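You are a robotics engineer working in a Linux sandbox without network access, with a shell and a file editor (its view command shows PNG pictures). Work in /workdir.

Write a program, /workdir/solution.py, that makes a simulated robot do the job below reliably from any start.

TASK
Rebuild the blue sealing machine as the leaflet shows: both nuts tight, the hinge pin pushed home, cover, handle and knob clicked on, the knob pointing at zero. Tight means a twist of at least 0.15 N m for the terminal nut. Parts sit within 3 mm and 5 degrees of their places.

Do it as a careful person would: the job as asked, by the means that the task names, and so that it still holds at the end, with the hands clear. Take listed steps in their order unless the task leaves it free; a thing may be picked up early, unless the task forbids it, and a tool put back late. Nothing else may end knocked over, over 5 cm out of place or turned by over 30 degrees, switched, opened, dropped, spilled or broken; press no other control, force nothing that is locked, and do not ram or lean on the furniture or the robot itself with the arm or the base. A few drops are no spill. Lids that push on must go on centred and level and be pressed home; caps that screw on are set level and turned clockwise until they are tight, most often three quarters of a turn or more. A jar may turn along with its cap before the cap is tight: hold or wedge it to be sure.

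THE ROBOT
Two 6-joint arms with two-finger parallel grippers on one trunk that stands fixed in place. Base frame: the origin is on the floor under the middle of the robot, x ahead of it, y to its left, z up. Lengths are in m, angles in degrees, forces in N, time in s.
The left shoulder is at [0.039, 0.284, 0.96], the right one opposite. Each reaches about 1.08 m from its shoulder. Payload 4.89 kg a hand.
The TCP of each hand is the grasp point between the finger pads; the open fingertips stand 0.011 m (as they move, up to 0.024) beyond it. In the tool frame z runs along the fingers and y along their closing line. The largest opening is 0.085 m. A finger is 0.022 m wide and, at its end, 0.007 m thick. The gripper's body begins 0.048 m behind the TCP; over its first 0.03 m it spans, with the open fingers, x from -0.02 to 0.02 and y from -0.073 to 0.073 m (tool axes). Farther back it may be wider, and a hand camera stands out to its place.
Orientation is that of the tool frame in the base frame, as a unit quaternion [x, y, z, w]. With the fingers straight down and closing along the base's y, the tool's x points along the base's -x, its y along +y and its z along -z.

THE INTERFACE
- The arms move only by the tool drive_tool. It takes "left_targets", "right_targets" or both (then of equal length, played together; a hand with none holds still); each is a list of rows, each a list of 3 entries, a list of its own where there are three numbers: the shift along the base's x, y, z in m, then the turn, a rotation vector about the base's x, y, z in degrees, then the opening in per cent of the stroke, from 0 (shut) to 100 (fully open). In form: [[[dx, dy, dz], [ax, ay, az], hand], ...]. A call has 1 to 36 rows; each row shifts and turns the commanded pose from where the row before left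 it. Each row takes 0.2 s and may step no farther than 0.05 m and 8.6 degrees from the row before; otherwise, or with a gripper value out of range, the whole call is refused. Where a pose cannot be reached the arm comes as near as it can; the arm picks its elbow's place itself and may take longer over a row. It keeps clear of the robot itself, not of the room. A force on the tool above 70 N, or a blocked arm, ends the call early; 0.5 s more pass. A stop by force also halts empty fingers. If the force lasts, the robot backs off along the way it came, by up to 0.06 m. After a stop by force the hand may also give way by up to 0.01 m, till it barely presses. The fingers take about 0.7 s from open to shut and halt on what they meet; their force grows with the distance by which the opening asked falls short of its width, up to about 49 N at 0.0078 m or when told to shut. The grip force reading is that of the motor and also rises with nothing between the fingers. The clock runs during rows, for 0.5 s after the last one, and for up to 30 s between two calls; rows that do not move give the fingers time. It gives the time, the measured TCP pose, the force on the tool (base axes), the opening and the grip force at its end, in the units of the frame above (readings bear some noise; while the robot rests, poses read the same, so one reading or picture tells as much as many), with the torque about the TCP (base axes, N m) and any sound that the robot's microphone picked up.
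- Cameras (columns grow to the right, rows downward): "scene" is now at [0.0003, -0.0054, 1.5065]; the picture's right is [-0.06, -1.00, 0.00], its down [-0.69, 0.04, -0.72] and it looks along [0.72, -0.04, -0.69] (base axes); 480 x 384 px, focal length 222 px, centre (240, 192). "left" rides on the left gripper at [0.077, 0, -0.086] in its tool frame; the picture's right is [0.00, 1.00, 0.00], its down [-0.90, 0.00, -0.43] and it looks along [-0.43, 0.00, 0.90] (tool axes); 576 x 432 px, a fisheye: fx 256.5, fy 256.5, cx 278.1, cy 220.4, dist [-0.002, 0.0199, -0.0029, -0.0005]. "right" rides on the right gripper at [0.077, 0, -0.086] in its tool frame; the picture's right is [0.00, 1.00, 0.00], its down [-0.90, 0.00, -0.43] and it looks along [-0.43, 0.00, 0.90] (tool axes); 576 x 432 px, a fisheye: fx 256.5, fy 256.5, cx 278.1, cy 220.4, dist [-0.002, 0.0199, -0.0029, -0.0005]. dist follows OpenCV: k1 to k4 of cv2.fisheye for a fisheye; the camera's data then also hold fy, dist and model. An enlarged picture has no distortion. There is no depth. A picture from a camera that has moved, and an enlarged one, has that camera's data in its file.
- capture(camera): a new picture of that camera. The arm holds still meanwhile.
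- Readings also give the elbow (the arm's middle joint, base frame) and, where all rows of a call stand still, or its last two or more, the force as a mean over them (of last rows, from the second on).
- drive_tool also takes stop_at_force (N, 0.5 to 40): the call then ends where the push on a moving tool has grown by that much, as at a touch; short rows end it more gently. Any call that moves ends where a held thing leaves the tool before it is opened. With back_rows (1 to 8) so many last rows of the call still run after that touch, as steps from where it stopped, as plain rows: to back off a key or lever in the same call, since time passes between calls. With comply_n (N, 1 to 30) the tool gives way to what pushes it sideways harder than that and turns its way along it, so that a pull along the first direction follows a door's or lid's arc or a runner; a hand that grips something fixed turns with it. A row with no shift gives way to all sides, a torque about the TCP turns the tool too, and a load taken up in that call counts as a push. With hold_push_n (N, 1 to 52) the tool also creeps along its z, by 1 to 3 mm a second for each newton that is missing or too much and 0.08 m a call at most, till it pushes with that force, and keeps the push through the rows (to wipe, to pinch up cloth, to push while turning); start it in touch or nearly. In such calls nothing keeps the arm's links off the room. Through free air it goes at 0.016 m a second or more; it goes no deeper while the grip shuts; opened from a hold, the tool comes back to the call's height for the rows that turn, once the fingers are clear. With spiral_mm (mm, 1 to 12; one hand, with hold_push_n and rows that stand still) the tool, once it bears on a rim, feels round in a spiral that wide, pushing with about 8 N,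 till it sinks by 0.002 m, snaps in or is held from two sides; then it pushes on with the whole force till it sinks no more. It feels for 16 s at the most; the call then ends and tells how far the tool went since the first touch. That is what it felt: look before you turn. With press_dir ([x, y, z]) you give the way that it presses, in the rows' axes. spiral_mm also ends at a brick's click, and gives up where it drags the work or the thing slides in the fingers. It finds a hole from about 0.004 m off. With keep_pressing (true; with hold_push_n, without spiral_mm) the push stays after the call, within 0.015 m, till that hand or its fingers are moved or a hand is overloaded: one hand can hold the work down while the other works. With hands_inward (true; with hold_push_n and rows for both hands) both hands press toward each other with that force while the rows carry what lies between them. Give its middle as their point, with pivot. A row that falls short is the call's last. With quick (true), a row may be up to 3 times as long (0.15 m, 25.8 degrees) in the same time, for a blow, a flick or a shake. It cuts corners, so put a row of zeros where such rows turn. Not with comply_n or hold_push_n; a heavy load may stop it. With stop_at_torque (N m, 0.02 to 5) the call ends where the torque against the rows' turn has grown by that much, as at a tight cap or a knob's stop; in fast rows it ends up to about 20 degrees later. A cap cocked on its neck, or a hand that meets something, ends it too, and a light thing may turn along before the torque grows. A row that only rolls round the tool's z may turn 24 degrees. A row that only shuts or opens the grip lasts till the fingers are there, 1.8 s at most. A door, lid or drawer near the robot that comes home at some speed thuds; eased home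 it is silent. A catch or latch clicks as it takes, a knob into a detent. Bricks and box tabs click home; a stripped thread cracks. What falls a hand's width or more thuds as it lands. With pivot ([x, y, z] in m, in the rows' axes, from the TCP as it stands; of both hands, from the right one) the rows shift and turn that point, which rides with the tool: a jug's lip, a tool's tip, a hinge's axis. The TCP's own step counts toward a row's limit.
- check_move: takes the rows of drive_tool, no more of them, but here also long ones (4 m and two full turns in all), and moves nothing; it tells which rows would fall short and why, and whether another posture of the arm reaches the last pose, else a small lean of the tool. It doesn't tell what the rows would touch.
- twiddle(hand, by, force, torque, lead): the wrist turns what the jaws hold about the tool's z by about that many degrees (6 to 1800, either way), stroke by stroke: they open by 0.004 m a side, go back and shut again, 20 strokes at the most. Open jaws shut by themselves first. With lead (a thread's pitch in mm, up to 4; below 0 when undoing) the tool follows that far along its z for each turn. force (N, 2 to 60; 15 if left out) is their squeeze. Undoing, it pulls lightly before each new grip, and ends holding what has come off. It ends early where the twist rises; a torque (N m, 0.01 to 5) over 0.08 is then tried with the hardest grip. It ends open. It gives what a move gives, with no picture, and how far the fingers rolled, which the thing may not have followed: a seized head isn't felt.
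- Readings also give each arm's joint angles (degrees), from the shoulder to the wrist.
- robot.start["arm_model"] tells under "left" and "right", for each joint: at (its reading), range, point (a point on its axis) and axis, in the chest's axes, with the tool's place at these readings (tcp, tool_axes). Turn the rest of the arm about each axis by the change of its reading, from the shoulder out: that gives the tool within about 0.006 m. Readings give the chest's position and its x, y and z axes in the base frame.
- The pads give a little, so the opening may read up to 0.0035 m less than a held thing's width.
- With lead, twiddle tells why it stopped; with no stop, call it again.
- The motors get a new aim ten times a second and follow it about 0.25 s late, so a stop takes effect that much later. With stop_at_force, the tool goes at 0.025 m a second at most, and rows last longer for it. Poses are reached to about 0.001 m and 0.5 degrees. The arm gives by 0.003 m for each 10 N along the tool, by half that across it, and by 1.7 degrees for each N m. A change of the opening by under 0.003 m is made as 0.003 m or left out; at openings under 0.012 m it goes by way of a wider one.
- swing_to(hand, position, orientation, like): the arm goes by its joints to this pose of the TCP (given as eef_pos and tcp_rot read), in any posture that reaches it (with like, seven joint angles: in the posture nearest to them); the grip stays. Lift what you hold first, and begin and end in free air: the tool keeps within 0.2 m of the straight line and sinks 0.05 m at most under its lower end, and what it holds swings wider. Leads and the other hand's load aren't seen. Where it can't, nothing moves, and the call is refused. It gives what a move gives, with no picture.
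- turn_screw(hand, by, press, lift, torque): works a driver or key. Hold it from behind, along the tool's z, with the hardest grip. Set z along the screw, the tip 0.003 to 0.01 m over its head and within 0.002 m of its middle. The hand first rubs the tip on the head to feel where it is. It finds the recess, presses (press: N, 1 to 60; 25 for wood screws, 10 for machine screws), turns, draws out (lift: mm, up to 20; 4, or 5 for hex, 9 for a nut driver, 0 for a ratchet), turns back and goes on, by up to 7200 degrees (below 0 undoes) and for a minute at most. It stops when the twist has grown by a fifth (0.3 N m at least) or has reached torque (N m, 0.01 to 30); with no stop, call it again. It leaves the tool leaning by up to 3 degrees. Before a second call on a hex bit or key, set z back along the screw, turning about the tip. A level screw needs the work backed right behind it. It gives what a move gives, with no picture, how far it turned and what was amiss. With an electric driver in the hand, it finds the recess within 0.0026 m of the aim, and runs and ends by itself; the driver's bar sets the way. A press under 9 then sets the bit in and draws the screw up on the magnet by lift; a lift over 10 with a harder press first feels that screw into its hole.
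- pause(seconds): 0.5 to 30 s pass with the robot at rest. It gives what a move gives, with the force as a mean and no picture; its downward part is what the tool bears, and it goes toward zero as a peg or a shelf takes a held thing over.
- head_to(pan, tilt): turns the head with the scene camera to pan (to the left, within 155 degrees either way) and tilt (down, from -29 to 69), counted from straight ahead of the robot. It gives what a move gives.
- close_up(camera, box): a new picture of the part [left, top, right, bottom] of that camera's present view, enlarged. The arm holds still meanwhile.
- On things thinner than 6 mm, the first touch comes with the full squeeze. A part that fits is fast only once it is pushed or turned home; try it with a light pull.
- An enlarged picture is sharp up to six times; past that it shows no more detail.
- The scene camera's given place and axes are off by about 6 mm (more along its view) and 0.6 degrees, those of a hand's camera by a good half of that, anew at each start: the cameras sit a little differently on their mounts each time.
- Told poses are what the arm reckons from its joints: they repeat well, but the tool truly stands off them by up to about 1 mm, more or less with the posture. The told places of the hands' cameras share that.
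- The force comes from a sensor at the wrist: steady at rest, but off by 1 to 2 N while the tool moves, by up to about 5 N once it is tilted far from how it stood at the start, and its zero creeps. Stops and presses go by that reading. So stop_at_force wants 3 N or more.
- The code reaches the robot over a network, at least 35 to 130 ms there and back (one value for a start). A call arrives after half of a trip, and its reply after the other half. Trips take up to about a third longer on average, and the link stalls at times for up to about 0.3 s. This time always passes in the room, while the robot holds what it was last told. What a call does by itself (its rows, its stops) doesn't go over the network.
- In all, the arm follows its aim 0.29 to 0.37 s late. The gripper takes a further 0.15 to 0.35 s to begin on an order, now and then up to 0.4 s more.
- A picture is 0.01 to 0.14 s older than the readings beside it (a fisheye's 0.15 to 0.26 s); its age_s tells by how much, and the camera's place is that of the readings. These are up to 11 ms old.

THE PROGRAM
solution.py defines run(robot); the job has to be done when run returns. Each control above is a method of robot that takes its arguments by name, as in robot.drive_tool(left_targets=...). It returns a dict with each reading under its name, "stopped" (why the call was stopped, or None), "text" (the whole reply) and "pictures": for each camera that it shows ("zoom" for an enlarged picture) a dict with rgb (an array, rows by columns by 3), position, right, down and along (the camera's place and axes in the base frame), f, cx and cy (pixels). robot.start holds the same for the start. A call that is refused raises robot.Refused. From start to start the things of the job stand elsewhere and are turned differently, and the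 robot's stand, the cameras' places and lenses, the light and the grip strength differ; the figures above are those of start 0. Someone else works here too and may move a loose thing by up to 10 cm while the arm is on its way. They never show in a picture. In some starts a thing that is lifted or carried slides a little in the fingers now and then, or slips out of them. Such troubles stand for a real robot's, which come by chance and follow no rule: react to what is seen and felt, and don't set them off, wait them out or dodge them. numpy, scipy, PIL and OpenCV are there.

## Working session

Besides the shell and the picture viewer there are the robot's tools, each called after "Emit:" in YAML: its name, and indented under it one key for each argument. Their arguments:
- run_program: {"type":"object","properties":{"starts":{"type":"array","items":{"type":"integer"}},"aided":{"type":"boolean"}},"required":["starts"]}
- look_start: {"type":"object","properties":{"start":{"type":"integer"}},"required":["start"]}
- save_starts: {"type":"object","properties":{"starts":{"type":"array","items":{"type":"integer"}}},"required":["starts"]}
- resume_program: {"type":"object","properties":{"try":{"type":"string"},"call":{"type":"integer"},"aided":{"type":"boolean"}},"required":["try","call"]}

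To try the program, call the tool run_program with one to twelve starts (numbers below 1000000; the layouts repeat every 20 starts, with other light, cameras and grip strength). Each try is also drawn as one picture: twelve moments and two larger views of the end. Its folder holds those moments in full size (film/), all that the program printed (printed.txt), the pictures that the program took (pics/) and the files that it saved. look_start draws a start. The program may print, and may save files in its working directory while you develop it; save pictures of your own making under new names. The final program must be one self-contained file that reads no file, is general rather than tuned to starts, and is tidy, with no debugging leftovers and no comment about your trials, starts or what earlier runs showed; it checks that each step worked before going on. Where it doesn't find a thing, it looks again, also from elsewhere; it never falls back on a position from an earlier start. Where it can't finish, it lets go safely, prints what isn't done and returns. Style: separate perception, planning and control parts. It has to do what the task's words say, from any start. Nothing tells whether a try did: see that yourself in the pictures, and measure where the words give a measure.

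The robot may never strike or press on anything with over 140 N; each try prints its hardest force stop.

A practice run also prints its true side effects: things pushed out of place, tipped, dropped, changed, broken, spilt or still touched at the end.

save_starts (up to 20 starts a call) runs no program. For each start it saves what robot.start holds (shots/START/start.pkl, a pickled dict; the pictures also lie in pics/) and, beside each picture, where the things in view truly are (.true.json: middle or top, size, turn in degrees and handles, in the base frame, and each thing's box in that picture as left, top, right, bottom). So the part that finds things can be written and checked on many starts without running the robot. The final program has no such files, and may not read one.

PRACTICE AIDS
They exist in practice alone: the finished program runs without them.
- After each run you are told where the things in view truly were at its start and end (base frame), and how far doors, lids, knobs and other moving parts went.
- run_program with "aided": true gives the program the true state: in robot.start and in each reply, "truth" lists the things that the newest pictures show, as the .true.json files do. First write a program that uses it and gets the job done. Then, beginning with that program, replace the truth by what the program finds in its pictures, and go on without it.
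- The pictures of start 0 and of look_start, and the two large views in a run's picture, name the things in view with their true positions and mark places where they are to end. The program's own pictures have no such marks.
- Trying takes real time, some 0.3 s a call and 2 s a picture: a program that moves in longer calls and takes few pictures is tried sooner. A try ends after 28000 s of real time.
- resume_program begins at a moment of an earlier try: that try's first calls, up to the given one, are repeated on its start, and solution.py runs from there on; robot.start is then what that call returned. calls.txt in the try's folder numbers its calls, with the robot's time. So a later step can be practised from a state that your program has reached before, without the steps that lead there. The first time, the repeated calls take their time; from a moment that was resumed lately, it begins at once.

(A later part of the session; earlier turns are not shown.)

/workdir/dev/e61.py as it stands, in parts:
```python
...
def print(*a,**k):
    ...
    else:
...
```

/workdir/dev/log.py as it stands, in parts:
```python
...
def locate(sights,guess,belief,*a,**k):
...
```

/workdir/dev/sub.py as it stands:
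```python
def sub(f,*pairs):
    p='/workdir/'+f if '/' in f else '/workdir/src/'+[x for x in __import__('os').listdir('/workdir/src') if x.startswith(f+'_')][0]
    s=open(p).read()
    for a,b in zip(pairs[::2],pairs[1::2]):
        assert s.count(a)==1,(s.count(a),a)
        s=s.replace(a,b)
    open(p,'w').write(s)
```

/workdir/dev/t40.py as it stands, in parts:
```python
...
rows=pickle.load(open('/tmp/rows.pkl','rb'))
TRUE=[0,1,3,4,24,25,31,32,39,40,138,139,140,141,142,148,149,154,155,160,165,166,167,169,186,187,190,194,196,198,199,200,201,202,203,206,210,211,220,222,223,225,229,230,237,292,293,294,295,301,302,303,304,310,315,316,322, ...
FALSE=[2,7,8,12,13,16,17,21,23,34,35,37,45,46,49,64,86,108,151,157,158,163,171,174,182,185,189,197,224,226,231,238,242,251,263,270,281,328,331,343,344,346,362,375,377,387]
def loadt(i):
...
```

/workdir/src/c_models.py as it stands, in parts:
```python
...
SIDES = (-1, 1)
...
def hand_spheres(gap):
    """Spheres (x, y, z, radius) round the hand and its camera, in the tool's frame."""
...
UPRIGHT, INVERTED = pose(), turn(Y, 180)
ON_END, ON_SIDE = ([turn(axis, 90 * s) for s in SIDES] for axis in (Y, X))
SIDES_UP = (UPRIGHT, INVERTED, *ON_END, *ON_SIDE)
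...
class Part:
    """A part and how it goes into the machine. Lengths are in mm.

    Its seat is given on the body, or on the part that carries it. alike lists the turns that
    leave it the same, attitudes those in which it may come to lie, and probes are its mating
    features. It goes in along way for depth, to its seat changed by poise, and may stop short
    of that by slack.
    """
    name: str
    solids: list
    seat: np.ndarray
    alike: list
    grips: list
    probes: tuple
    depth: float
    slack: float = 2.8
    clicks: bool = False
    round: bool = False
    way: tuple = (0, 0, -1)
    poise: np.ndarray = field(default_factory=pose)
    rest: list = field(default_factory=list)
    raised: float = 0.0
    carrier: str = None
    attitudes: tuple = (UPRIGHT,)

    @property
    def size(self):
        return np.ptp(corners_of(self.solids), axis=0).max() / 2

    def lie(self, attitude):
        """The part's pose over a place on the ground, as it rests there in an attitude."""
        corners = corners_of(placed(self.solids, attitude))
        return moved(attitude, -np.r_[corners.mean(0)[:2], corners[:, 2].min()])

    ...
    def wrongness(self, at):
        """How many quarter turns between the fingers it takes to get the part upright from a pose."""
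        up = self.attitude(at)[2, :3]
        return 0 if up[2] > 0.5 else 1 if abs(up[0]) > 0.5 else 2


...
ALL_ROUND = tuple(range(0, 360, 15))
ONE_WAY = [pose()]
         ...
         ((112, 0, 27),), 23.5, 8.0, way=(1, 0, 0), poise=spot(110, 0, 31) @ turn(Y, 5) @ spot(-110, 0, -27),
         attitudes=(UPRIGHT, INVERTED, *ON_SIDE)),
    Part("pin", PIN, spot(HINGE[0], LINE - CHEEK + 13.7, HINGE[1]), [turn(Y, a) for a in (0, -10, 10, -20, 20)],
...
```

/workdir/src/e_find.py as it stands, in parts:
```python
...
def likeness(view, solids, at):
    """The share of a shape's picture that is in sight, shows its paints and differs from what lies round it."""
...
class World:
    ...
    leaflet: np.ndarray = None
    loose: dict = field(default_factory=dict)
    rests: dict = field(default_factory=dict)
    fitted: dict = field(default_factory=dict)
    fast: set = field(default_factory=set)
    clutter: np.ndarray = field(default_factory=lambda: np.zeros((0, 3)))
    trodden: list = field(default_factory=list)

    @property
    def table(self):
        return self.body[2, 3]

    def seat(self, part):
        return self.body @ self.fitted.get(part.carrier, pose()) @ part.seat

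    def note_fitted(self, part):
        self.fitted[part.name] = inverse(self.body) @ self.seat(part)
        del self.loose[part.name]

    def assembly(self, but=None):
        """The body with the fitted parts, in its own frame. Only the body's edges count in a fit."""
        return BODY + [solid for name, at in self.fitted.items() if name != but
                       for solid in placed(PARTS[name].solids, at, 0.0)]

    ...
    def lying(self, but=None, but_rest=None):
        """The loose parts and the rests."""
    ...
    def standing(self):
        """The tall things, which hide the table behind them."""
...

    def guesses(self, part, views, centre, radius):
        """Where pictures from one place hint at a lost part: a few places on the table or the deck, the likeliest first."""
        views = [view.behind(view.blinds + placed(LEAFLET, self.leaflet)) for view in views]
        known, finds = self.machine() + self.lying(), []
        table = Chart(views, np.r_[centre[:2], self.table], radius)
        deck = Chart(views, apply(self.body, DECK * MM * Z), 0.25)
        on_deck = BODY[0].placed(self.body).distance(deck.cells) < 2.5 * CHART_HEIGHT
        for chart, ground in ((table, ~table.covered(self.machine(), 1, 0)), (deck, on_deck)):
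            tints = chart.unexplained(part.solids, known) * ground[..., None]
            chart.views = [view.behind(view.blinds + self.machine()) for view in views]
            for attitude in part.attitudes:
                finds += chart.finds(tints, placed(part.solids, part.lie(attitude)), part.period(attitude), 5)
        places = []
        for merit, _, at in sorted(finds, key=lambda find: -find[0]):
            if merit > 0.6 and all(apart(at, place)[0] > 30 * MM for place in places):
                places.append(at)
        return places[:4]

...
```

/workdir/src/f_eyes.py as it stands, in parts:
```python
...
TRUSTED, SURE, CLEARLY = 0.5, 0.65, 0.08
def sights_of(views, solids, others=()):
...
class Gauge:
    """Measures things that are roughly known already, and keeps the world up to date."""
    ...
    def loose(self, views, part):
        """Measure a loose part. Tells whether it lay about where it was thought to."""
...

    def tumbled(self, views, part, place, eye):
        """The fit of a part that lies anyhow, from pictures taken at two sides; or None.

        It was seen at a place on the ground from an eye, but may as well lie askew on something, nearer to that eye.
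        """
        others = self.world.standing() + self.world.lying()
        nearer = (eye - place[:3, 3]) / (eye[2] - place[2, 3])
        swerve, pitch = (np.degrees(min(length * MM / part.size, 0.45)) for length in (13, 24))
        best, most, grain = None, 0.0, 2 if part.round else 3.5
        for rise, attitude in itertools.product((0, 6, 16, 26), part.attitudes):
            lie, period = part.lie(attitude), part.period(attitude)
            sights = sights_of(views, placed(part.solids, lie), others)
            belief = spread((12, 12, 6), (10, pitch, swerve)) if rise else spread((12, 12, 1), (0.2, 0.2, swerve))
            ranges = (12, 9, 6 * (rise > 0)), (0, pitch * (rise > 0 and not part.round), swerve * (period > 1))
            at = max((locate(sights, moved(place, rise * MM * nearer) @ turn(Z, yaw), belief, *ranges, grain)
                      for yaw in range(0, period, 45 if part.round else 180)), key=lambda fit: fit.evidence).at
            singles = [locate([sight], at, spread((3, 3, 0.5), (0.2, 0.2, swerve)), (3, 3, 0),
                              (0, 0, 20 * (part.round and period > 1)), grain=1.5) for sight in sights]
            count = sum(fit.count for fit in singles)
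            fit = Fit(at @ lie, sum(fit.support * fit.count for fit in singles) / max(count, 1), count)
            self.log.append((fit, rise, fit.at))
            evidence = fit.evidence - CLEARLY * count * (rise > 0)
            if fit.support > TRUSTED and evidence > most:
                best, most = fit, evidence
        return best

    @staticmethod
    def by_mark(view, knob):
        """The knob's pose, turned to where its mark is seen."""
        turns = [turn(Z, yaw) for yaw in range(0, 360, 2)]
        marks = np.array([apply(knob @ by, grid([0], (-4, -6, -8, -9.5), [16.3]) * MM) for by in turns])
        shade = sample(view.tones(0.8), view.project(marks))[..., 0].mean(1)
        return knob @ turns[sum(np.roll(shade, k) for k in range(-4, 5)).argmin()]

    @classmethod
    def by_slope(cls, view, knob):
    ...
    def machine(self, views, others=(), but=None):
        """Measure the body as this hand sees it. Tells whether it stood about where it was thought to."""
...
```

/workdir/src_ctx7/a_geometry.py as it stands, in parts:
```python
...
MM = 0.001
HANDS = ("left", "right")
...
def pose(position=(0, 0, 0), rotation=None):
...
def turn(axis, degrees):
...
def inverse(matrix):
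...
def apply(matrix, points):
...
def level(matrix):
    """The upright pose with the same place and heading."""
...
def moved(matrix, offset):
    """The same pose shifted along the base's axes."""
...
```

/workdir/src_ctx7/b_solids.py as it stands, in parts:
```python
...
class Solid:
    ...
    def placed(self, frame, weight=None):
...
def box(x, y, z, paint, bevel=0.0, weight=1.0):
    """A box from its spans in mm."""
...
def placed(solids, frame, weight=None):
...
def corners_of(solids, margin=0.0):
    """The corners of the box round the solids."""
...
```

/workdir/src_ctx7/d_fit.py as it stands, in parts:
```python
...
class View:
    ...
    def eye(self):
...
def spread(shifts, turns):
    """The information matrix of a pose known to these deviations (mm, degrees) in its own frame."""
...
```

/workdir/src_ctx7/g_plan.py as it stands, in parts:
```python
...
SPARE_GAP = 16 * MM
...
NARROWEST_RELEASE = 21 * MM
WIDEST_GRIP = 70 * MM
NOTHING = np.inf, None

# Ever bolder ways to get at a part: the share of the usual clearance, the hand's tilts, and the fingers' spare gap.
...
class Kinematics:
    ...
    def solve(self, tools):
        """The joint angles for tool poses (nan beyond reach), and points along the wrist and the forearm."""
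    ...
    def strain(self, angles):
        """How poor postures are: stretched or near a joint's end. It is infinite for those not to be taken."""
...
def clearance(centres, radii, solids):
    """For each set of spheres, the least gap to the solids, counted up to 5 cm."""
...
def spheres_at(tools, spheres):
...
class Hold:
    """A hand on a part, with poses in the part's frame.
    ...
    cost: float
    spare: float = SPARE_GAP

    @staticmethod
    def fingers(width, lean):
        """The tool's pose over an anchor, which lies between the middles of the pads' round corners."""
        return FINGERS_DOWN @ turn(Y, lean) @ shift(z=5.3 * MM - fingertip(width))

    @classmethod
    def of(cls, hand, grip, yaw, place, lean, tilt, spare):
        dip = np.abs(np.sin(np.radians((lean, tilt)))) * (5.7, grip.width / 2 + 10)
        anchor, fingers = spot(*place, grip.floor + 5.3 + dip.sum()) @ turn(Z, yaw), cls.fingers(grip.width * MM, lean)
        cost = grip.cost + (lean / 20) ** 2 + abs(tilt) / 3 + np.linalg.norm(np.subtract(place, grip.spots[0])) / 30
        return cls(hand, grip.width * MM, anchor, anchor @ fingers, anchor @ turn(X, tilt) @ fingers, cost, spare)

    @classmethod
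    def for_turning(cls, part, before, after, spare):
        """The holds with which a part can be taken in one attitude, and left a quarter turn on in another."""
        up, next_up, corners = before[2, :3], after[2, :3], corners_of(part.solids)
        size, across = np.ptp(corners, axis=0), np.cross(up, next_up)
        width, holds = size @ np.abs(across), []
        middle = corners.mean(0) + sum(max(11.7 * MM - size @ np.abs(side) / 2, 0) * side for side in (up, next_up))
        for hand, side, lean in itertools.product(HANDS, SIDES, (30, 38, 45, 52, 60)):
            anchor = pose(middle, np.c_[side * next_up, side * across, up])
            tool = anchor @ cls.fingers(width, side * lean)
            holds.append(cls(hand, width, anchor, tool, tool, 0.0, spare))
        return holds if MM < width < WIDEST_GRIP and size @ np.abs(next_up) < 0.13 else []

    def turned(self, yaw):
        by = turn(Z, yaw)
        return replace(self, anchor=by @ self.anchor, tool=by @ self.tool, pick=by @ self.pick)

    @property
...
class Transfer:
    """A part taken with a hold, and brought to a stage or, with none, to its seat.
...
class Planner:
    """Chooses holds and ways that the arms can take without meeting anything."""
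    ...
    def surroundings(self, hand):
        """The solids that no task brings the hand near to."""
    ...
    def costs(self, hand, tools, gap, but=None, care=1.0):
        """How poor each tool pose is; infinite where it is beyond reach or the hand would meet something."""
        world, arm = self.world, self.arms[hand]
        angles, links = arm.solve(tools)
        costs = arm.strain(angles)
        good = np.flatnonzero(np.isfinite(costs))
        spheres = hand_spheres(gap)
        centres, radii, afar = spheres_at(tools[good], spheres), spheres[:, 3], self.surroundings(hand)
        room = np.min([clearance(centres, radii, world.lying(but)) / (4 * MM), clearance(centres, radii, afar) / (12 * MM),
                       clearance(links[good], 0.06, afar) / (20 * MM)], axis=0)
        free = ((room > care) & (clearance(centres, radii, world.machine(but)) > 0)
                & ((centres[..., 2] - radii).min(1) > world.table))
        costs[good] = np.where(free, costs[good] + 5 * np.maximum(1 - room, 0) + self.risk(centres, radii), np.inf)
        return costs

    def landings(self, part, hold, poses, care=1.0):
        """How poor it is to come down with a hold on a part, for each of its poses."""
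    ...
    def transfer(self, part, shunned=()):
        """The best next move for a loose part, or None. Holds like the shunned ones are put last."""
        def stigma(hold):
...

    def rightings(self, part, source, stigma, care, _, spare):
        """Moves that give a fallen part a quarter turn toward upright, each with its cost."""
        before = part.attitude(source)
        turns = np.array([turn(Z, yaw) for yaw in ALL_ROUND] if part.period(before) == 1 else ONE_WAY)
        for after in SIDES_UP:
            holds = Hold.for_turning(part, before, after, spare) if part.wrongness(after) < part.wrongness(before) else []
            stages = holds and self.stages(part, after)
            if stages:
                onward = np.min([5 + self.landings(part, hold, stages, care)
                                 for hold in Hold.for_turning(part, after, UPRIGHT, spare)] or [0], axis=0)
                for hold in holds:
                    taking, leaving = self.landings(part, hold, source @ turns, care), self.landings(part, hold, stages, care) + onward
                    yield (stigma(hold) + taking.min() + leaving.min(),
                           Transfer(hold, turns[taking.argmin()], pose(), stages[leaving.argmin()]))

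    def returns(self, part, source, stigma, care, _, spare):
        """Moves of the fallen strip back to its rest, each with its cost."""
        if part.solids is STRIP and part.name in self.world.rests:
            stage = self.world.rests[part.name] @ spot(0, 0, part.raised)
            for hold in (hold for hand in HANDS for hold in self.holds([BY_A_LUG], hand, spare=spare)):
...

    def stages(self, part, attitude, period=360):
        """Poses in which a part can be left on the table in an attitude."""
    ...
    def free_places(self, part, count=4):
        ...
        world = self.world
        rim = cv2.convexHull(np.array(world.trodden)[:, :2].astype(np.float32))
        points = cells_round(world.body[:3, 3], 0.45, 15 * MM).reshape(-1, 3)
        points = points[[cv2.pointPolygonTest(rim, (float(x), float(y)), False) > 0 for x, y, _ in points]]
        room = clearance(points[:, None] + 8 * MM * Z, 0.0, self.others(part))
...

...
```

```bash
cd /workdir && python3 - <<'E'
exec(open('/workdir/dev/sub.py').read())
s=open('src/f_eyes.py').read(); a=s.index('    def tumbled('); b=s.index('    @staticmethod\n    def by_mark')
new='''    def tumbled(self, views, part, place, eye):
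        """The merit and the pose of a part that lies anyhow, from pictures taken at two sides.

        It was seen at a place on the ground from an eye, but may as well lie askew on something, nearer to that eye.
        """
        others = self.world.standing() + self.world.lying()
        nearer = (eye - place[:3, 3]) / (eye[2] - place[2, 3])
        swerve, pitch = (np.degrees(min(length * MM / part.size, 0.45)) for length in (13, 24))
        best, most, grain = (0.0, place), 0.0, 2 if part.round else 3.5
        for rise, attitude in itertools.product((0, 6, 16, 26), part.attitudes):
            lie, period = part.lie(attitude), part.period(attitude)
            sights = sights_of(views, placed(part.solids, lie), others)
            belief = spread((12, 12, 6), (10, pitch, swerve)) if rise else spread((12, 12, 1), (0.2, 0.2, swerve))
            ranges = (12, 9, 6 * (rise > 0)), (0, pitch * (rise > 0 and not part.round), swerve * (period > 1))
            at = max((locate(sights, moved(place, rise * MM * nearer) @ turn(Z, yaw), belief, *ranges, grain)
                      for yaw in range(0, period, 45 if part.round else 180)), key=lambda fit: fit.evidence).at
            singles = [locate([sight], at, spread((3, 3, 0.5), (0.2, 0.2, swerve)), (3, 3, 0),
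                              (0, 0, 20 * (part.round and period > 1)), grain=1.5) for sight in sights]
            painted = np.mean([likeness(*sight, at) for sight in sights])
            evidence = painted * sum(fit.evidence - CLEARLY * fit.count * (rise > 0) for fit in singles)
            if evidence > most:
                best, most = (painted + np.mean([fit.support for fit in singles]), at @ lie), evidence
        return best

'''
open('src/f_eyes.py','w').write(s[:a]+new+s[b:])
E
cat > dev/t44.py <<'E'
exec(open('/workdir/dev/t40.py').read())
def one2(i):
    d=loadt(i); return i,Gauge(None,d['world']).tumbled(d['views'],d['part'],d['place'],d['eye'])
cv2.setNumThreads(1); R=dict(Pool(2).map(one2,TRUE+FALSE,1)); pickle.dump(R,open('/workdir/dev/tumb.pkl','wb'))
for ids in (TRUE,FALSE): print(' '.join('%d%s:%.2f'%(i,rows[i]['part'].split()[-1][:3],R[i][0]) for i in sorted(ids,key=lambda i:R[i][0],reverse=ids is FALSE)[:14]))
E
export OMP_NUM_THREADS=1 OPENBLAS_NUM_THREADS=1; nohup python3 dev/t44.py > /tmp/t44.txt 2>&1 &
cat > dev/t45.py <<'E'
exec(open('/workdir/dev/t40.py').read())
H=pickle.load(open('/tmp/hyp.pkl','rb'))
def case(i):
    d=loadt(i); W=d['world']; part=d['part']; st=pickle.load(open(os.path.dirname(rows[i]['f'])+'/state_knob.pkl','rb'))['start']
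    W.loose[part.name]=max(H[i],key=lambda h:h[2]*(h[1]-.35-.08*(h[3]>0)))[0]; return Planner(st,W),W,part
if sys.argv[0].endswith('t45.py'):
  for i in map(int,sys.argv[1:]):
    P,W,part=case(i); src=W.loose[part.name]; print(i,part.name,'z',round((src[2,3]-W.table)*1000,1),'up',src[2,:3],'axis',src[:3,2],'in body',apply(inverse(W.body),src[:3,3]))
    src=moved(src, max(W.table - corners_of(placed(part.solids, src))[:, 2].min(), 0) * Z); before=part.attitude(src)
    for after in SIDES_UP:
        if part.wrongness(after)<part.wrongness(before):
            o=[]
            for h in Hold.for_turning(part,before,after,SPARE_GAP):
                t=(src@h.tool)[None]; a,l=P.arms[h.hand].solve(t); sp=hand_spheres(h.open_gap); c=spheres_at(t,sp)
                o.append(h.hand[0]+('R' if not np.isfinite(P.arms[h.hand].strain(a)[0]) else '')+('T' if (c[0,:,2]-sp[:,3]).min()<W.table else '')+('M' if clearance(c,sp[:,3],W.machine())[0]<0 else '')+('L' if clearance(c,sp[:,3],W.lying(part.name))[0]<0 else '')+('S' if min(clearance(c,sp[:,3],P.surroundings(h.hand))[0],clearance(l,.06,P.surroundings(h.hand))[0])<0 else '')+('' if np.isfinite(P.landings(part,h,P.stages(part,after),.25)).any() else 'x'))
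            print('   ',' '.join(o))
E
python3 dev/t45.py 190 295 304 373 310 2>&1|tail -20
```

```text
190 knob z 12.3 up [1. 0. 0.] axis [1.    0.017 0.   ] in body [-0.264 -0.021  0.013]
    lRS lRS lRS lRTS lRTS lx lx lS lRS lRS rRS rRS rRS rRTS rRTS rRx rRx rRS rRS rRS
295 knob z 12.1 up [ 1. -0. -0.] axis [-0.158  0.988 -0.   ] in body [ 0.233 -0.036  0.012]
    lML lML lML lTML lTML lLx lMLx lML lML lML rML rML rML rTML rTML rLx rMLx rML rML rML
304 second nut z 10.6 up [ 1.    -0.     0.001] axis [-0.03  -1.     0.001] in body [-0.172  0.029  0.011]
    lM lM lRM lRTM lRTM lMx lMx lRM lRM lRM rM rM rM rTM rTM rMx rMx rM rM rM
373 first nut z 11.4 up [ 1.    -0.    -0.001] axis [ 0.561 -0.828 -0.001] in body [-0.238  0.031  0.011]
    lM lM lM lTM lTM lx lMx lM lM lM rM rM rM rTM rTM rx rMx rM rM rM
310 cover z 13.7 up [-0.01  -0.998 -0.062] axis [-0.056  0.997 -0.062] in body [-0.137  0.013  0.014]
    
    lRMS lRMS lRMS lRTMS lRTMS lRMS lRMS lRMS lRMS lRMS rRMS rRMS rRMS rRTMS rRTMS rRMS rRMS rRMS rRMS rRMS
    lM lM lM lTM lTM lM lM lM lM lM rM rM rM rTM rTM rM rM rM rM rM
```

```bash
cd /workdir && python3 - <<'E'
import pickle,cv2,numpy as np
rows=pickle.load(open('/tmp/rows.pkl','rb')); ims=[]
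for i in (302,330,390,293):
    im=cv2.imread(rows[i]['f'][:-3]+'jpg')[:,:576]; red=np.argwhere((im[...,2]>200)&(im[...,1]<70)); c=np.median(red,0).astype(int); r=130
    y,x=np.clip(c-r,0,576-2*r); ims.append(cv2.resize(im[y:y+2*r,x:x+2*r],(450,450),interpolation=cv2.INTER_CUBIC))
cv2.imwrite('/tmp/m.jpg',np.hstack(ims))
E
./lg 039_start3 all | awk '$1>=175 && $1<=207' | grep -v TRUE | cut -c1-140;  ./lg 039_start6 all | awk '$1>=290 && $1<=321' | grep -v TRUE | cut -c1-140; ./lg 039_start2 all | awk '$1>=1480 && $1<=1501' | grep -v TRUE | cut -c1-140;  ./lg 039_start8 all | awk '$1>=860 && $1<=874' | grep -v TRUE | cut -c1-140
```

```text
 175  388 SETBACK dropped
 194  411  examine 0.672 -0.059 0.778 -> 0.673 -0.059 0.779 171 up -0.0 -0.0 1.0 sup 0.67
 194  411  plan right lean 10 yaw 0 at 0 0 4 cost 0.2 spare 16 src 0.673 -0.059 0.779 171 up -0.0 -0.0 1.0 
 198  426    f031_loose d -3.8 0.2 -1.7 -0.0 0.0 -1.4 sup 0.67 n 184
 201  429    f032_loose d -2.2 -0.0 -1.1 -0.0 -0.0 -0.1 sup 0.63 n 158
 204  431    f033_loose d -0.8 -0.4 -0.2 -0.0 -0.0 -0.1 sup 0.62 n 157
 206  435 SETBACK the fingers did not get hold of it
 295  534  examine 0.694 -0.191 0.777 -> None
 309  557  examine 0.642 -0.053 0.778 -> 0.642 -0.051 0.778 137 up 0.0 -0.0 1.0 sup 0.86
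 309  557  plan left lean 0 yaw 180 at 83 0 7 cost 5.5 spare 8 src 0.642 -0.051 0.778 137 up 0.0 -0.0 1.0 STAGE 0.550 -0.110 0.745 141 up 0.
 312  570    f057_loose d -0.7 0.2 -1.0 0.0 0.0 -0.1 sup 0.86 n 138
 315  572    f058_loose d -0.4 -0.0 -0.9 -0.0 0.0 -0.0 sup 0.82 n 44
 318  576    ! drive_tool stopped: stopped in row 1 (left hand): the force on the tool changed by as much as was asked; the commanded pose n
 320  579 SETBACK the fingers did not get hold of it
1490 3307  examine 0.791 -0.298 0.730 -> 0.790 -0.298 0.736 -119 up 0.0 -0.1 1.0 sup 0.70
1490 3307  plan right lean -20 yaw 90 at 0 -30 -0 cost 1.1 spare 16 src 0.790 -0.298 0.736 -119 up 0.0 -0.1 1.0 
1493 3316    f223_loose d 1.7 0.4 -1.3 0.0 0.0 -4.5 sup 0.64 n 48
1496 3319    f224_loose d -1.8 0.1 -0.9 0.0 -0.0 3.7 sup 0.69 n 49
1499 3321    f225_loose d 0.1 0.3 -0.7 0.0 0.0 -0.2 sup 0.68 n 49
1500 3323    ! drive_tool stopped: stopped in row 1 (right hand): the force on the tool changed by as much as was asked; the commanded pose 
1500 3323 SETBACK the fingers met something on the way down
 866 2005  examine 0.677 0.029 0.779 -> 0.677 0.028 0.779 125 up -0.0 -0.0 1.0 sup 0.68
 866 2005  plan left lean 20 yaw 0 at 0 0 10 cost 1.0 spare 16 src 0.677 0.028 0.779 125 up -0.0 -0.0 1.0 
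 869 2024    f130_loose d 0.1 0.4 -0.4 -0.0 0.0 0.0 sup 0.85 n 48
 872 2026    f131_loose d -0.2 0.2 0.6 -0.0 0.0 -0.0 sup 0.90 n 48
 873 2028    ! drive_tool stopped: stopped in row 1 (left hand): the force on the tool changed by as much as was asked; the commanded pose n
 873 2028 SETBACK the fingers met something on the way down
```

View /tmp/m.jpg

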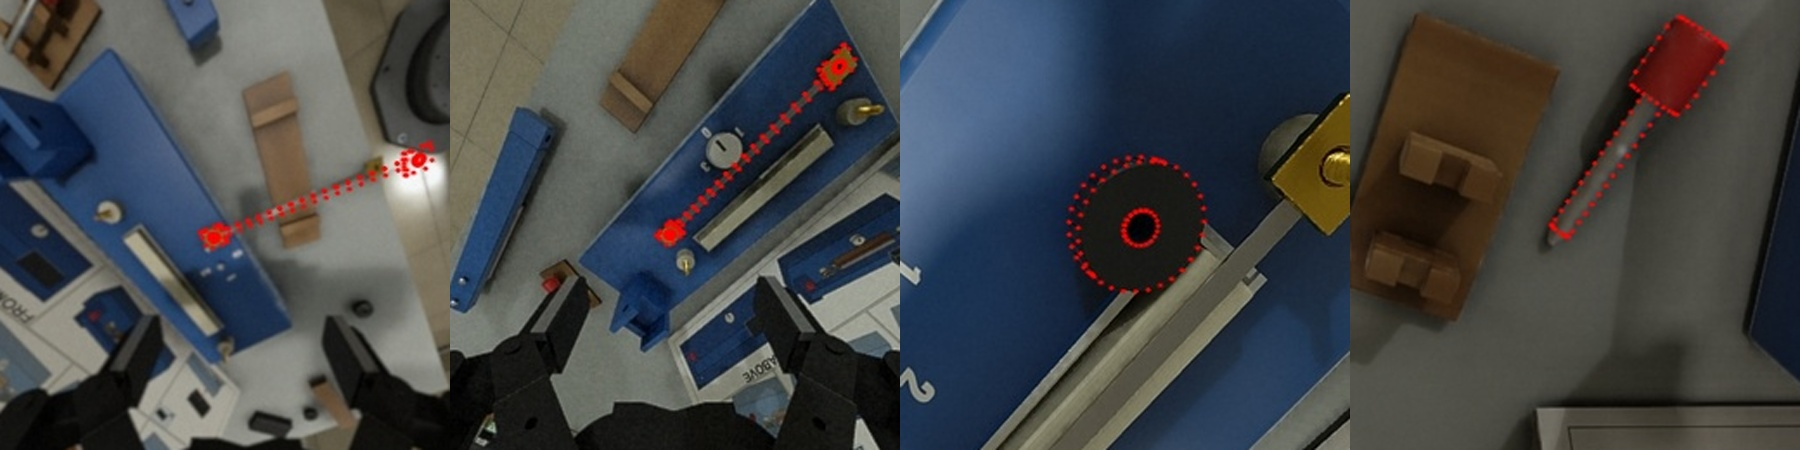

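```bash
cd /workdir
cat /tmp/t44.txt; python3 - <<'E'
import json,glob,numpy as np
for s in range(20):
    T=json.load(open(glob.glob('/workdir/shots/%d/pics/*scene.true.json'%s)[0])); T=T if isinstance(T,list) else T.get('things',T)
    L=[t for t in T if 'leaflet' in t['name'] or 'sheet' in t['name']]
    if s==0: print([t['name'] for t in T], L)
    if len(L)==2:
        a,b=sorted(L,key=lambda t:-t['centre'][1]); y=np.radians(a['yaw']); d=np.subtract(b['centre'],a['centre'])[:2]; print(s,'%.2f %.2f %d'%(d@[np.cos(y),np.sin(y)],d@[-np.sin(y),np.cos(y)],b['yaw']-a['yaw']),end=' | ')
    else: print(s,len(L),end=' | ')
E
```

```text
['sealing machine body', 'insulating bar', 'heating strip', 'pressing arm', 'hinge pin', 'terminal nut', 'terminal nut', 'strip cover', 'arm handle', 'timer knob', 'strip rest', 'pin rest'] []
0 0 | 1 0 | 2 1 | 3 0 | 4 0 | 5 0 | 6 1 | 7 0 | 8 1 | 9 1 | 10 0 | 11 0 | 12 0 | 13 0 | 14 1 | 15 0 | 16 0 | 17 0 | 18 0 | 19 0 | 
```

```bash
cd /workdir && python3 - <<'E'
import cv2,glob,numpy as np
ims=[cv2.imread(glob.glob('/workdir/shots/%d/pics/*scene.png'%s)[0])[70:300,90:] for s in (0,2,5,6,8,12,13,18)]
cv2.imwrite('/tmp/m.png',np.vstack([np.hstack(ims[:4]),np.hstack(ims[4:])]))
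E
ls runs/039_start12 | grep -v '^f[0-9]'; grep -n "stopped:" runs/039_start12/log.txt | grep -v "force on the tool changed" | cut -c1-150 | head
```

```text
calls.txt
film
film.png
log.txt
pics
printed.txt
solution.py
state_arm.pkl
state_bar.pkl
state_cover.pkl
state_first_nut.pkl
state_handle.pkl
state_knob.pkl
state_pin.pkl
state_second_nut.pkl
state_strip.pkl
49:  87  144    ! drive_tool stopped: None heard: snap
137: 246  443    ! drive_tool stopped: None heard: thud
220: 437  849    ! drive_tool stopped: stopped in row 4 (left hand): the held thing left the tool; the commanded pose is now the measured one heard: N
432:1282 3834    ! drive_tool stopped: None heard: thud
486:1367 3983    ! drive_tool stopped: None heard: thud
789:1827 4659    ! drive_tool stopped: None heard: thud
850:1952 4890    ! drive_tool stopped: None heard: thud
880:2002 4972    ! drive_tool stopped: None heard: snap
```

View /tmp/m.png

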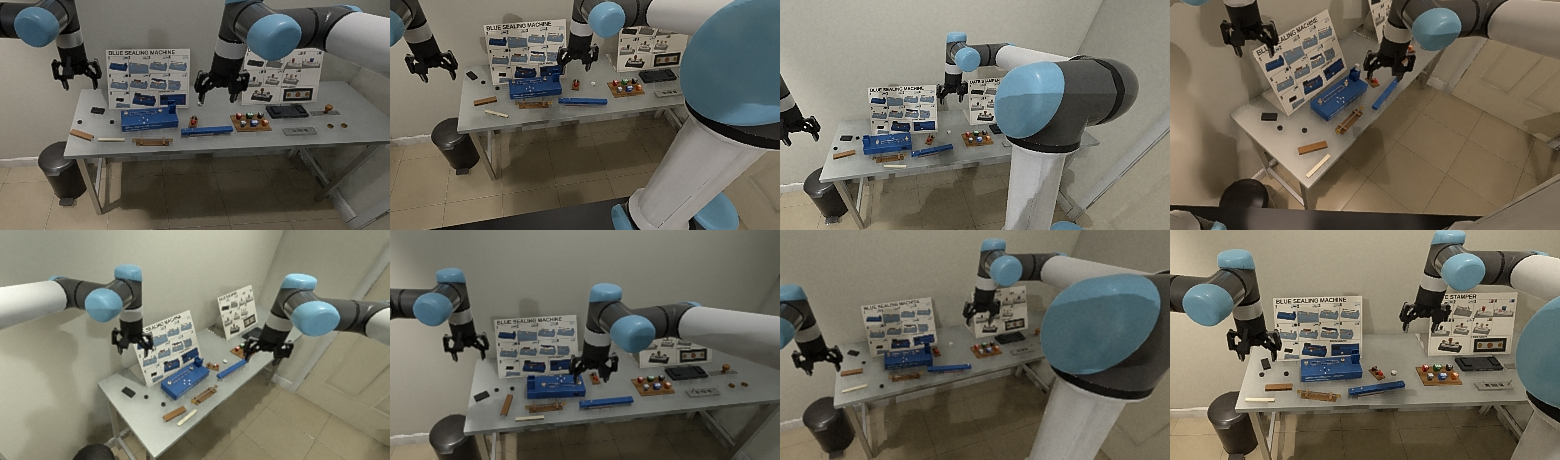

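```bash
cd /workdir && ls runs/039_start12/film | head -20 | tr '\n' ' '; ls runs/039_start12/pics | wc -l; sed -n '1,3p;100,102p' runs/039_start12/calls.txt | cut -c1-200; python3 -c "
import cv2; im=cv2.imread('/workdir/runs/039_start12/film.png'); print(im.shape)"; cat /tmp/t44.txt
```

```text
00_0s.png 01_88s.png 02_218s.png 03_445s.png 04_897s.png 05_1278s.png 06_1614s.png 07_2251s.png 08_3104s.png 09_3824s.png 10_4464s.png 11_4989s.png 1136
1 3.5 s drive_tool
2 6.4 s drive_tool
3 8.2 s drive_tool
100 160.8 s pause
101 160.9 s capture
102 162.0 s drive_tool
(1000, 1280, 3)
```

```bash
cd /workdir && python3 - <<'E'
import json,glob,numpy as np,pickle
W=pickle.load(open('runs/039_start12/state_knob.pkl','rb'))['world']; L=np.linalg.inv(W['leaflet']); print(W['leaflet'][:3,3], {k:(L@v)[:2,3].round(2).tolist() for k,v in W['loose'].items()})
o=[]
for f in sorted(glob.glob('runs/039_start12/pics/*.json')):
    j=json.load(open(f))
    if 'position' not in j: continue
    p=L@np.r_[j['position'],1]
    if p[0]>.33 and p[1]>-.08 and p[2]<.5: o.append('%s(%.2f %.2f %.2f)'%(f.split('/')[-1][:5],*p[:3]))
print(' '.join(o))
R=[]
for d in sorted(glob.glob('runs/03[689]_*/state_knob.pkl')):
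    W=pickle.load(open(d,'rb'))['world']; L=np.linalg.inv(W['leaflet']); R.append([(L@W['loose'][k])[:2,3] for k in('knob','pin','arm','handle','second nut')])
print(np.min(R,0).round(2).tolist(),np.max(R,0).round(2).tolist())
E
```

```text
[ 0.89439896 -0.07726441  0.7305962 ] {'arm': [0.27, -0.24], 'strip': [-0.0, -0.22], 'bar': [-0.08, -0.27], 'cover': [-0.17, -0.19], 'handle': [-0.29, -0.12], 'pin': [0.27, -0.07], 'knob': [0.34, -0.05], 'first nut': [-0.15, -0.09], 'second nut': [-0.22, -0.09]}
190_z(0.49 0.11 0.20) 194_z(0.60 0.10 0.20)Traceback (most recent call last):
  File "<stdin>", line 12, in <module>
KeyError: 'pin'
```

```bash
cd /workdir && python3 - <<'E'
exec(open('/workdir/dev/sub.py').read())
def between(f,a,b,new):
    s=open(f).read(); i=s.index(a); j=s.index(b,i); open(f,'w').write(s[:i]+new+s[j:])
# --- models
sub('c','''    of that by slack.
''','''    of that by slack. If it has fallen over, it is taken by its handhold.
''','''    attitudes: tuple = (UPRIGHT,)
''','''    attitudes: tuple = (UPRIGHT,)
    handhold: list = None
''','''        """How many quarter turns between the fingers it takes to get the part upright from a pose."""
        up = self.attitude(at)[2, :3]
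        return 0 if up[2] > 0.5 else 1 if abs(up[0]) > 0.5 else 2
''','''        """How many quarter turns it takes to get the part upright from a pose."""
        return round(1 - self.attitude(at)[2, 2])

    def toppling(self, attitude):
        """The attitude to which the part has to be rolled from its side, so that it falls upright."""
        _, width, height = np.ptp(corners_of(self.solids), axis=0)
        return between(attitude, UPRIGHT, (np.degrees(np.arctan2(height, width)) + 13) / 90)
''','''         attitudes=(UPRIGHT, INVERTED, *ON_SIDE)),''','''         attitudes=(UPRIGHT, INVERTED, *ON_SIDE), handhold=[box((41, 63), (-12.83, 12.83), (18.4, 35.9), "blue")]),''')
# --- find
sub('e','''            if merit > 0.6 and all(''','''            if merit > 0.6 and self.inland(at[:3, 3]) > -0.12 and all(''',
'''    def guesses(self''','''    def inland(self, point):
        """How far a point lies within the places where things were found, which are on the table for certain."""
        rim = cv2.convexHull(np.array(self.trodden)[:, :2].astype(np.float32))
        return cv2.pointPolygonTest(rim, (float(point[0]), float(point[1])), True)

    def guesses(self''','''        del self.loose[part.name]''','''        self.loose.pop(part.name, None)''')
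sub('f','''        for rise, attitude in itertools.product((0, 6, 16, 26), part.attitudes):
''','''        rises = (0, 6, 16, 26) if part.round or place[2, 3] < self.world.table + 20 * MM else (0, 6, 16, 26, -12, -22)
        for rise, attitude in itertools.product(rises, part.attitudes):
''','''6 * (rise > 0)), (0, pitch * (rise > 0 and''','''6 * (rise != 0)), (0, pitch * (rise != 0 and''','''fit.count * (rise > 0)''','''fit.count * (rise != 0)''')
# --- plan
between('src/g_plan.py','''    @classmethod
    def for_turning''','''    def turned(self''','''    @classmethod
    def across(cls, part, up, ahead, leans, spare, shallow=False):
        """The holds on a fallen part from the side that is up, leaning toward the side ahead.

        The fingertips stay clear of the ground with either side up. A shallow hold takes only the part's upper edge.
        """
        corners, across, holds = corners_of(part.handhold or part.solids), np.cross(up, ahead), []
        height, length, width = np.abs([up, ahead, across]) @ np.ptp(corners, axis=0)
        rise = 0.1 * height + 5.3 * MM if shallow else max(11.7 * MM - height / 2, 0)
        middle = corners.mean(0) + rise * up + max(11.7 * MM - length / 2, 0) * ahead
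        for hand, side, lean in itertools.product(HANDS, SIDES, leans if width < WIDEST_GRIP else ()):
            anchor = pose(middle, np.c_[side * ahead, side * across, up])
            tool = anchor @ cls.fingers(width, side * lean)
            holds.append(cls(hand, width, anchor, tool, tool, 0.0, spare))
        return holds

''')
between('src/g_plan.py','''    def rightings(''','''    def returns(''','''    @staticmethod
    def turnings(part, before, spare, shifts=False):
        """Yield the attitudes that one grip can give a fallen part, each with its holds.

        These are a quarter turn between the fingers, a roll from which it topples upright, and with shifts its own.
        """
        up, size = before[2, :3], np.ptp(corners_of(part.solids), axis=0)
        for after in (side for side in SIDES_UP if abs(side[2, :3] @ up) < 0.5):
            ahead = after[2, :3]
            if part.wrongness(after) < part.wrongness(before) and size @ np.abs(ahead) < TALLEST_STAND:
                yield after, Hold.across(part, up, ahead, (30, 38, 45, 52, 60), spare)
            if shifts:
                yield before, Hold.across(part, up, ahead, (0, 20), spare)
        if abs(up[1]) > 0.5:
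            yield part.toppling(before), Hold.across(part, up, X, (0,), spare, shallow=True)

    def rightings(self, part, source, stigma, care, _, spare):
        """Moves that bring a fallen part nearer to upright, or to where that can be done; each with its cost."""
        before, ahead = part.attitude(source), {}
        turns = np.array([turn(Z, yaw) for yaw in ALL_ROUND] if part.period(before) == 1 else ONE_WAY)
        for after, holds in self.turnings(part, before, spare, shifts=True):
            for hold in holds:
                taking = self.landings(part, hold, source @ turns, care)
                if np.isfinite(taking.min()):
                    if after.tobytes() not in ahead:
                        ahead[after.tobytes()] = self.prospects(part, after)
                    stages, onward = ahead[after.tobytes()]
                    leaving = self.landings(part, hold, stages) + onward
                    yield stigma(hold) + taking.min() + leaving.min(), Transfer(hold, turns[taking.argmin()], pose(), stages[leaving.argmin()])

    def prospects(self, part, attitude):
        """The stages for a part in an attitude, and how poor its next turning is from each, with its second best hold."""
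        stages = self.stages(part, attitude)
        if attitude[2, 2] > 0.5:
            return stages, 0.0
        costs = [self.landings(part, hold, stages, 2.0) for _, holds in self.turnings(part, attitude, SPARE_GAP) for hold in holds]
        return stages, 8 * part.wrongness(attitude) + np.sort(costs + [np.full(len(stages), np.inf)] * 2, axis=0)[1]

''')
sub('g','''WIDEST_GRIP = 70 * MM
''','''WIDEST_GRIP = 70 * MM
TALLEST_STAND = 118 * MM
''','''        rim = cv2.convexHull(np.array(world.trodden)[:, :2].astype(np.float32))
''','','''[cv2.pointPolygonTest(rim, (float(x), float(y)), False) > 0 for x, y, _ in points]''','''[world.inland(point) > 0 for point in points]''')
E
cat /tmp/t44.txt; grep -n "costs(" src/*.py | cut -c1-170
```

```text
src/g_plan.py:171:    def costs(self, hand, tools, gap, but=None, care=1.0):
src/g_plan.py:189:        return hold.cost + np.max([self.costs(hold.hand, moved(tools, rise * Z), hold.open_gap, part.name, care)
src/g_plan.py:218:                worst[live] = np.maximum(worst[live], self.costs(holds[0].hand, at @ tools[live], gap, part.name, care))
src/g_plan.py:353:            costs = np.maximum(self.costs(hold.hand, tools, hold.release_gap, part.name),
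src/g_plan.py:354:                               self.costs(hold.hand, moved(tools, LIFT * Z), hold.open_gap, part.name))
src/g_plan.py:374:        costs = np.max([[self.costs(hand, tools @ shift(y=aside), FULL_GAP, care=2.0) for hand in HANDS]
```

```bash
cd /workdir && python3 - <<'E'
exec(open('/workdir/dev/sub.py').read())
def between(f,a,b,new):
    s=open(f).read(); i=s.index(a); j=s.index(b,i); open(f,'w').write(s[:i]+new+s[j:])
sub('g','''    def costs(self, hand, tools, gap, but=None, care=1.0):
        """How poor each tool pose is; infinite where it is beyond reach or the hand would meet something."""
''','''    def costs(self, hand, tools, gap, but=None, care=1.0, picking=False):
        """How poor each tool pose is; infinite where it is beyond reach or the hand would meet something."""
''','''        free = ((room > care) & (clearance(centres, radii, world.machine(but)) > 0)
                & ((centres[..., 2] - radii).min(1) > world.table))
''','''        free = ((room > care) & (clearance(centres, radii, world.machine(but)) > 0)
                & ((centres[..., 2] - radii).min(1) > world.table))
        if picking:
            room = np.minimum(room, clearance(centres + 4 * MM * Z, radii, world.machine(but)) / (4 * MM))
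''','''hold.open_gap, part.name, care)
                                   for rise''','''hold.open_gap, part.name, care, True)
                                   for rise''',
'''                worst[live] = np.maximum(worst[live], self.costs(holds[0].hand, at @ tools[live], gap, part.name, care))
''','''                here = self.costs(holds[0].hand, at @ tools[live], gap, part.name, care, picking)
                worst[live] = np.maximum(worst[live], here)
''')
E
cat > dev/t46.py <<'E'
exec(open('/workdir/dev/t45.py').read())
_at=lambda A:' '.join('%.3f'%x for x in A[:3,3])+' up '+' '.join('%.1f'%x for x in A[2,:3])
def one3(i):
    P,W,part=case(i); s='%d %s:'%(i,part.name)
    for k in range(4):
        t=time.time(); T=P.transfer(part); t=time.time()-t
        if T is None: s+=' NONE %.0fs'%t; break
        s+=' [%s %.0fs %s]'%(T.hold.hand[0],t,'seat' if T.stage is None else _at(T.stage))
        if T.stage is None: break
        at=T.stage@T.alike
        if .5<at[2,2]<.999: at=level(at); at[2,3]=W.table
        W.loose[part.name]=at
    print(s,flush=True)
Pool(2).map(one3,list(map(int,sys.argv[1:])),1)
E
cat /tmp/t44.txt; export OMP_NUM_THREADS=1 OPENBLAS_NUM_THREADS=1; timeout 550 python3 dev/t46.py 190 295 304 373 310 32 25 316 392 200 211 4 2>&1|tail -20; cat /tmp/t44.txt
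```

```text
190 knob: [l 3s 0.703 0.003 0.742 up 1.0 0.0 0.0] [l 3s 0.741 0.224 0.730 up 0.0 0.0 1.0] [l 1s seat]
295 knob: [r 2s 0.698 0.059 0.741 up 1.0 0.0 0.0] [l 4s 0.690 0.059 0.729 up 0.0 0.0 1.0] [r 1s seat]
304 second nut: [l 2s 0.665 0.061 0.741 up 1.0 0.0 0.0] [l 3s 0.660 0.058 0.729 up 0.0 0.0 1.0] [r 1s seat]
310 cover: NONE 1s
373 first nut: [l 3s 0.585 0.145 0.741 up 1.0 0.0 0.0] [l 3s 0.578 0.145 0.729 up 0.0 0.0 1.0] [l 1s seat]
25 arm: [r 2s 0.629 0.156 0.729 up 0.0 0.0 1.0] [r 0s seat]
32 bar: [l 1s 0.634 -0.006 0.738 up 0.0 -1.0 0.0] [l 1s 0.634 -0.006 0.738 up 0.0 -1.0 0.0] [l 1s 0.634 -0.006 0.738 up 0.0 -1.0 0.0] [l 1s 0.634 -0.006 0.738 up 0.0 -1.0 0.0]
316 arm: [r 2s 0.660 0.177 0.729 up 0.0 0.0 1.0] [r 0s seat]
392 arm: [r 2s 0.549 0.056 0.729 up 0.0 0.0 1.0] [r 0s seat]
200 cover: [l 1s 0.634 0.142 0.740 up 0.0 -0.7 0.7] [r 0s seat]
211 handle: [l 8s 0.664 -0.099 0.764 up -1.0 0.0 0.0] [r 4s 0.664 -0.107 0.730 up 0.0 0.0 1.0] [l 0s seat]
4 first nut: [l 16s 0.634 0.099 0.741 up 1.0 0.0 0.0] [l 3s 0.628 0.096 0.730 up 0.0 0.0 1.0] [l 1s seat]
```

```bash
cd /workdir && python3 - <<'E'
exec(open('/workdir/dev/sub.py').read())
sub('g','''leans if width < WIDEST_GRIP else ()):''','''leans if np.abs(across) @ part.extent < WIDEST_GRIP else ()):''',
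'''        up, size = before[2, :3], np.ptp(corners_of(part.solids), axis=0)
''','''        up = before[2, :3]
''','''size @ np.abs(ahead)''','''part.extent @ np.abs(ahead)''',
'''            return stages, 0.0
''','''            return [moved(stage, TOPPLING_GAP * (attitude is not UPRIGHT) * Z) for stage in stages], 0.0
''','''TALLEST_STAND = 118 * MM
''','''TALLEST_STAND = 118 * MM
TOPPLING_GAP = 6 * MM
''')
sub('c','''    @property
    def size(self):
        return np.ptp(corners_of(self.solids), axis=0).max() / 2
''','''    @property
    def extent(self):
        return np.ptp(corners_of(self.solids), axis=0)

    @property
    def size(self):
        return self.extent.max() / 2
''','''_, width, height = np.ptp(corners_of(self.solids), axis=0)''','''_, width, height = self.extent''')
E
export OMP_NUM_THREADS=1 OPENBLAS_NUM_THREADS=1; timeout 550 python3 dev/t46.py 32 25 316 392 2>&1|tail -20; cat /tmp/t44.txt
```

```text
32 bar: [l 1s 0.625 -0.004 0.741 up 0.0 -0.6 0.8] [r 0s seat]
25 arm: [r 1s 0.617 0.114 0.742 up 0.0 -1.0 0.0] [l 1s 0.639 0.079 0.742 up 0.0 -1.0 0.0] [l 1s 0.639 0.079 0.742 up 0.0 -1.0 0.0] [l 1s 0.639 0.079 0.742 up 0.0 -1.0 0.0]
316 arm: [r 1s 0.649 0.075 0.742 up 0.0 -1.0 0.0] [l 1s 0.671 0.041 0.742 up 0.0 -1.0 0.0] [l 1s 0.671 0.041 0.742 up 0.0 -1.0 0.0] [l 1s 0.671 0.041 0.742 up 0.0 -1.0 0.0]
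392 arm: [r 1s 0.513 -0.004 0.742 up 0.0 1.0 0.0] [l 1s 0.513 -0.004 0.742 up 0.0 1.0 0.0] [l 0s 0.513 -0.004 0.742 up 0.0 1.0 0.0] [l 0s 0.513 -0.004 0.742 up 0.0 1.0 0.0]
```

```bash
cd /workdir && cat > /tmp/a.py <<'E'
exec(open('/workdir/dev/t45.py').read())
for i in (25,316,392):
    P,W,part=case(i); before=part.attitude(W.loose['arm'])
    for after,holds in P.turnings(part,before,SPARE_GAP):
        if not holds: continue
        st=np.array(P.prospects(part,after)[0]); print(i,len(st),after[2,:3])
        for h in holds:
            t=st@h.tool; a,l=P.arms[h.hand].solve(t); sp=hand_spheres(h.open_gap); c=spheres_at(t,sp); low=(c[0,:,2]-sp[:,3]-W.table)*1000
            print('  ',h.hand,'reach',np.isfinite(P.arms[h.hand].strain(a)).sum(),'free',((clearance(c,sp[:,3],W.machine()+W.lying('arm')+P.surroundings(h.hand))>.004)&np.isfinite(P.arms[h.hand].strain(a))).sum(),'low %.1f'%low.min(),sp[low.argmin()]*1000,'links low %.0f'%((l[np.isfinite(a[:,2])][...,2].min()-W.table)*1000))
E
export OMP_NUM_THREADS=1 OPENBLAS_NUM_THREADS=1; python3 /tmp/a.py 2>&1|tail -16; cat /tmp/t44.txt; ps aux | grep t44 | head -3; grep -h -A12 "===== arm" runs/038_start24/log.txt | cut -c1-120 | head -3;  awk '/===== arm/,/===== pin/' runs/038_start24/log.txt | grep " M " | head -2
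```

```text
25 19 [ 0.    -0.334  0.943]
   left reach 14 free 12 low -5.1 [  0.  53. -68.  22.] links low 31
   left reach 14 free 12 low -5.1 [  0. -53. -68.  22.] links low 31
   right reach 14 free 9 low -5.1 [  0.  53. -68.  22.] links low 34
   right reach 14 free 9 low -5.1 [  0. -53. -68.  22.] links low 34
316 26 [ 0.    -0.334  0.943]
   left reach 16 free 14 low -5.1 [  0.  53. -68.  22.] links low 31
   left reach 17 free 15 low -5.1 [  0. -53. -68.  22.] links low 31
   right reach 16 free 8 low -5.1 [  0.  53. -68.  22.] links low 31
   right reach 16 free 9 low -5.1 [  0. -53. -68.  22.] links low 31
392 11 [0.    0.334 0.943]
   left reach 6 free 5 low -5.1 [  0. -53. -68.  22.] links low 31
   left reach 6 free 5 low -5.1 [  0.  53. -68.  22.] links low 31
   right reach 11 free 5 low -5.1 [  0. -53. -68.  22.] links low 35
   right reach 11 free 5 low -5.1 [  0.  53. -68.  22.] links low 35
 454  822 ===== arm real 1773 cpu 41
 454  822  plan right lean 0 yaw 180 at 15 0 24 cost 0.0 spare 16 src 0.645 -0.298 0.729 -88 up 0.0 0.0 1.0 
 458  836    f058_loose d -1.5 -0.5 0.6 0.0 -0.0 -0.0 sup 0.89 n 129
 495  879        F 1 -0 3 M 0.17 0.01 0.01 gap 26.0
```

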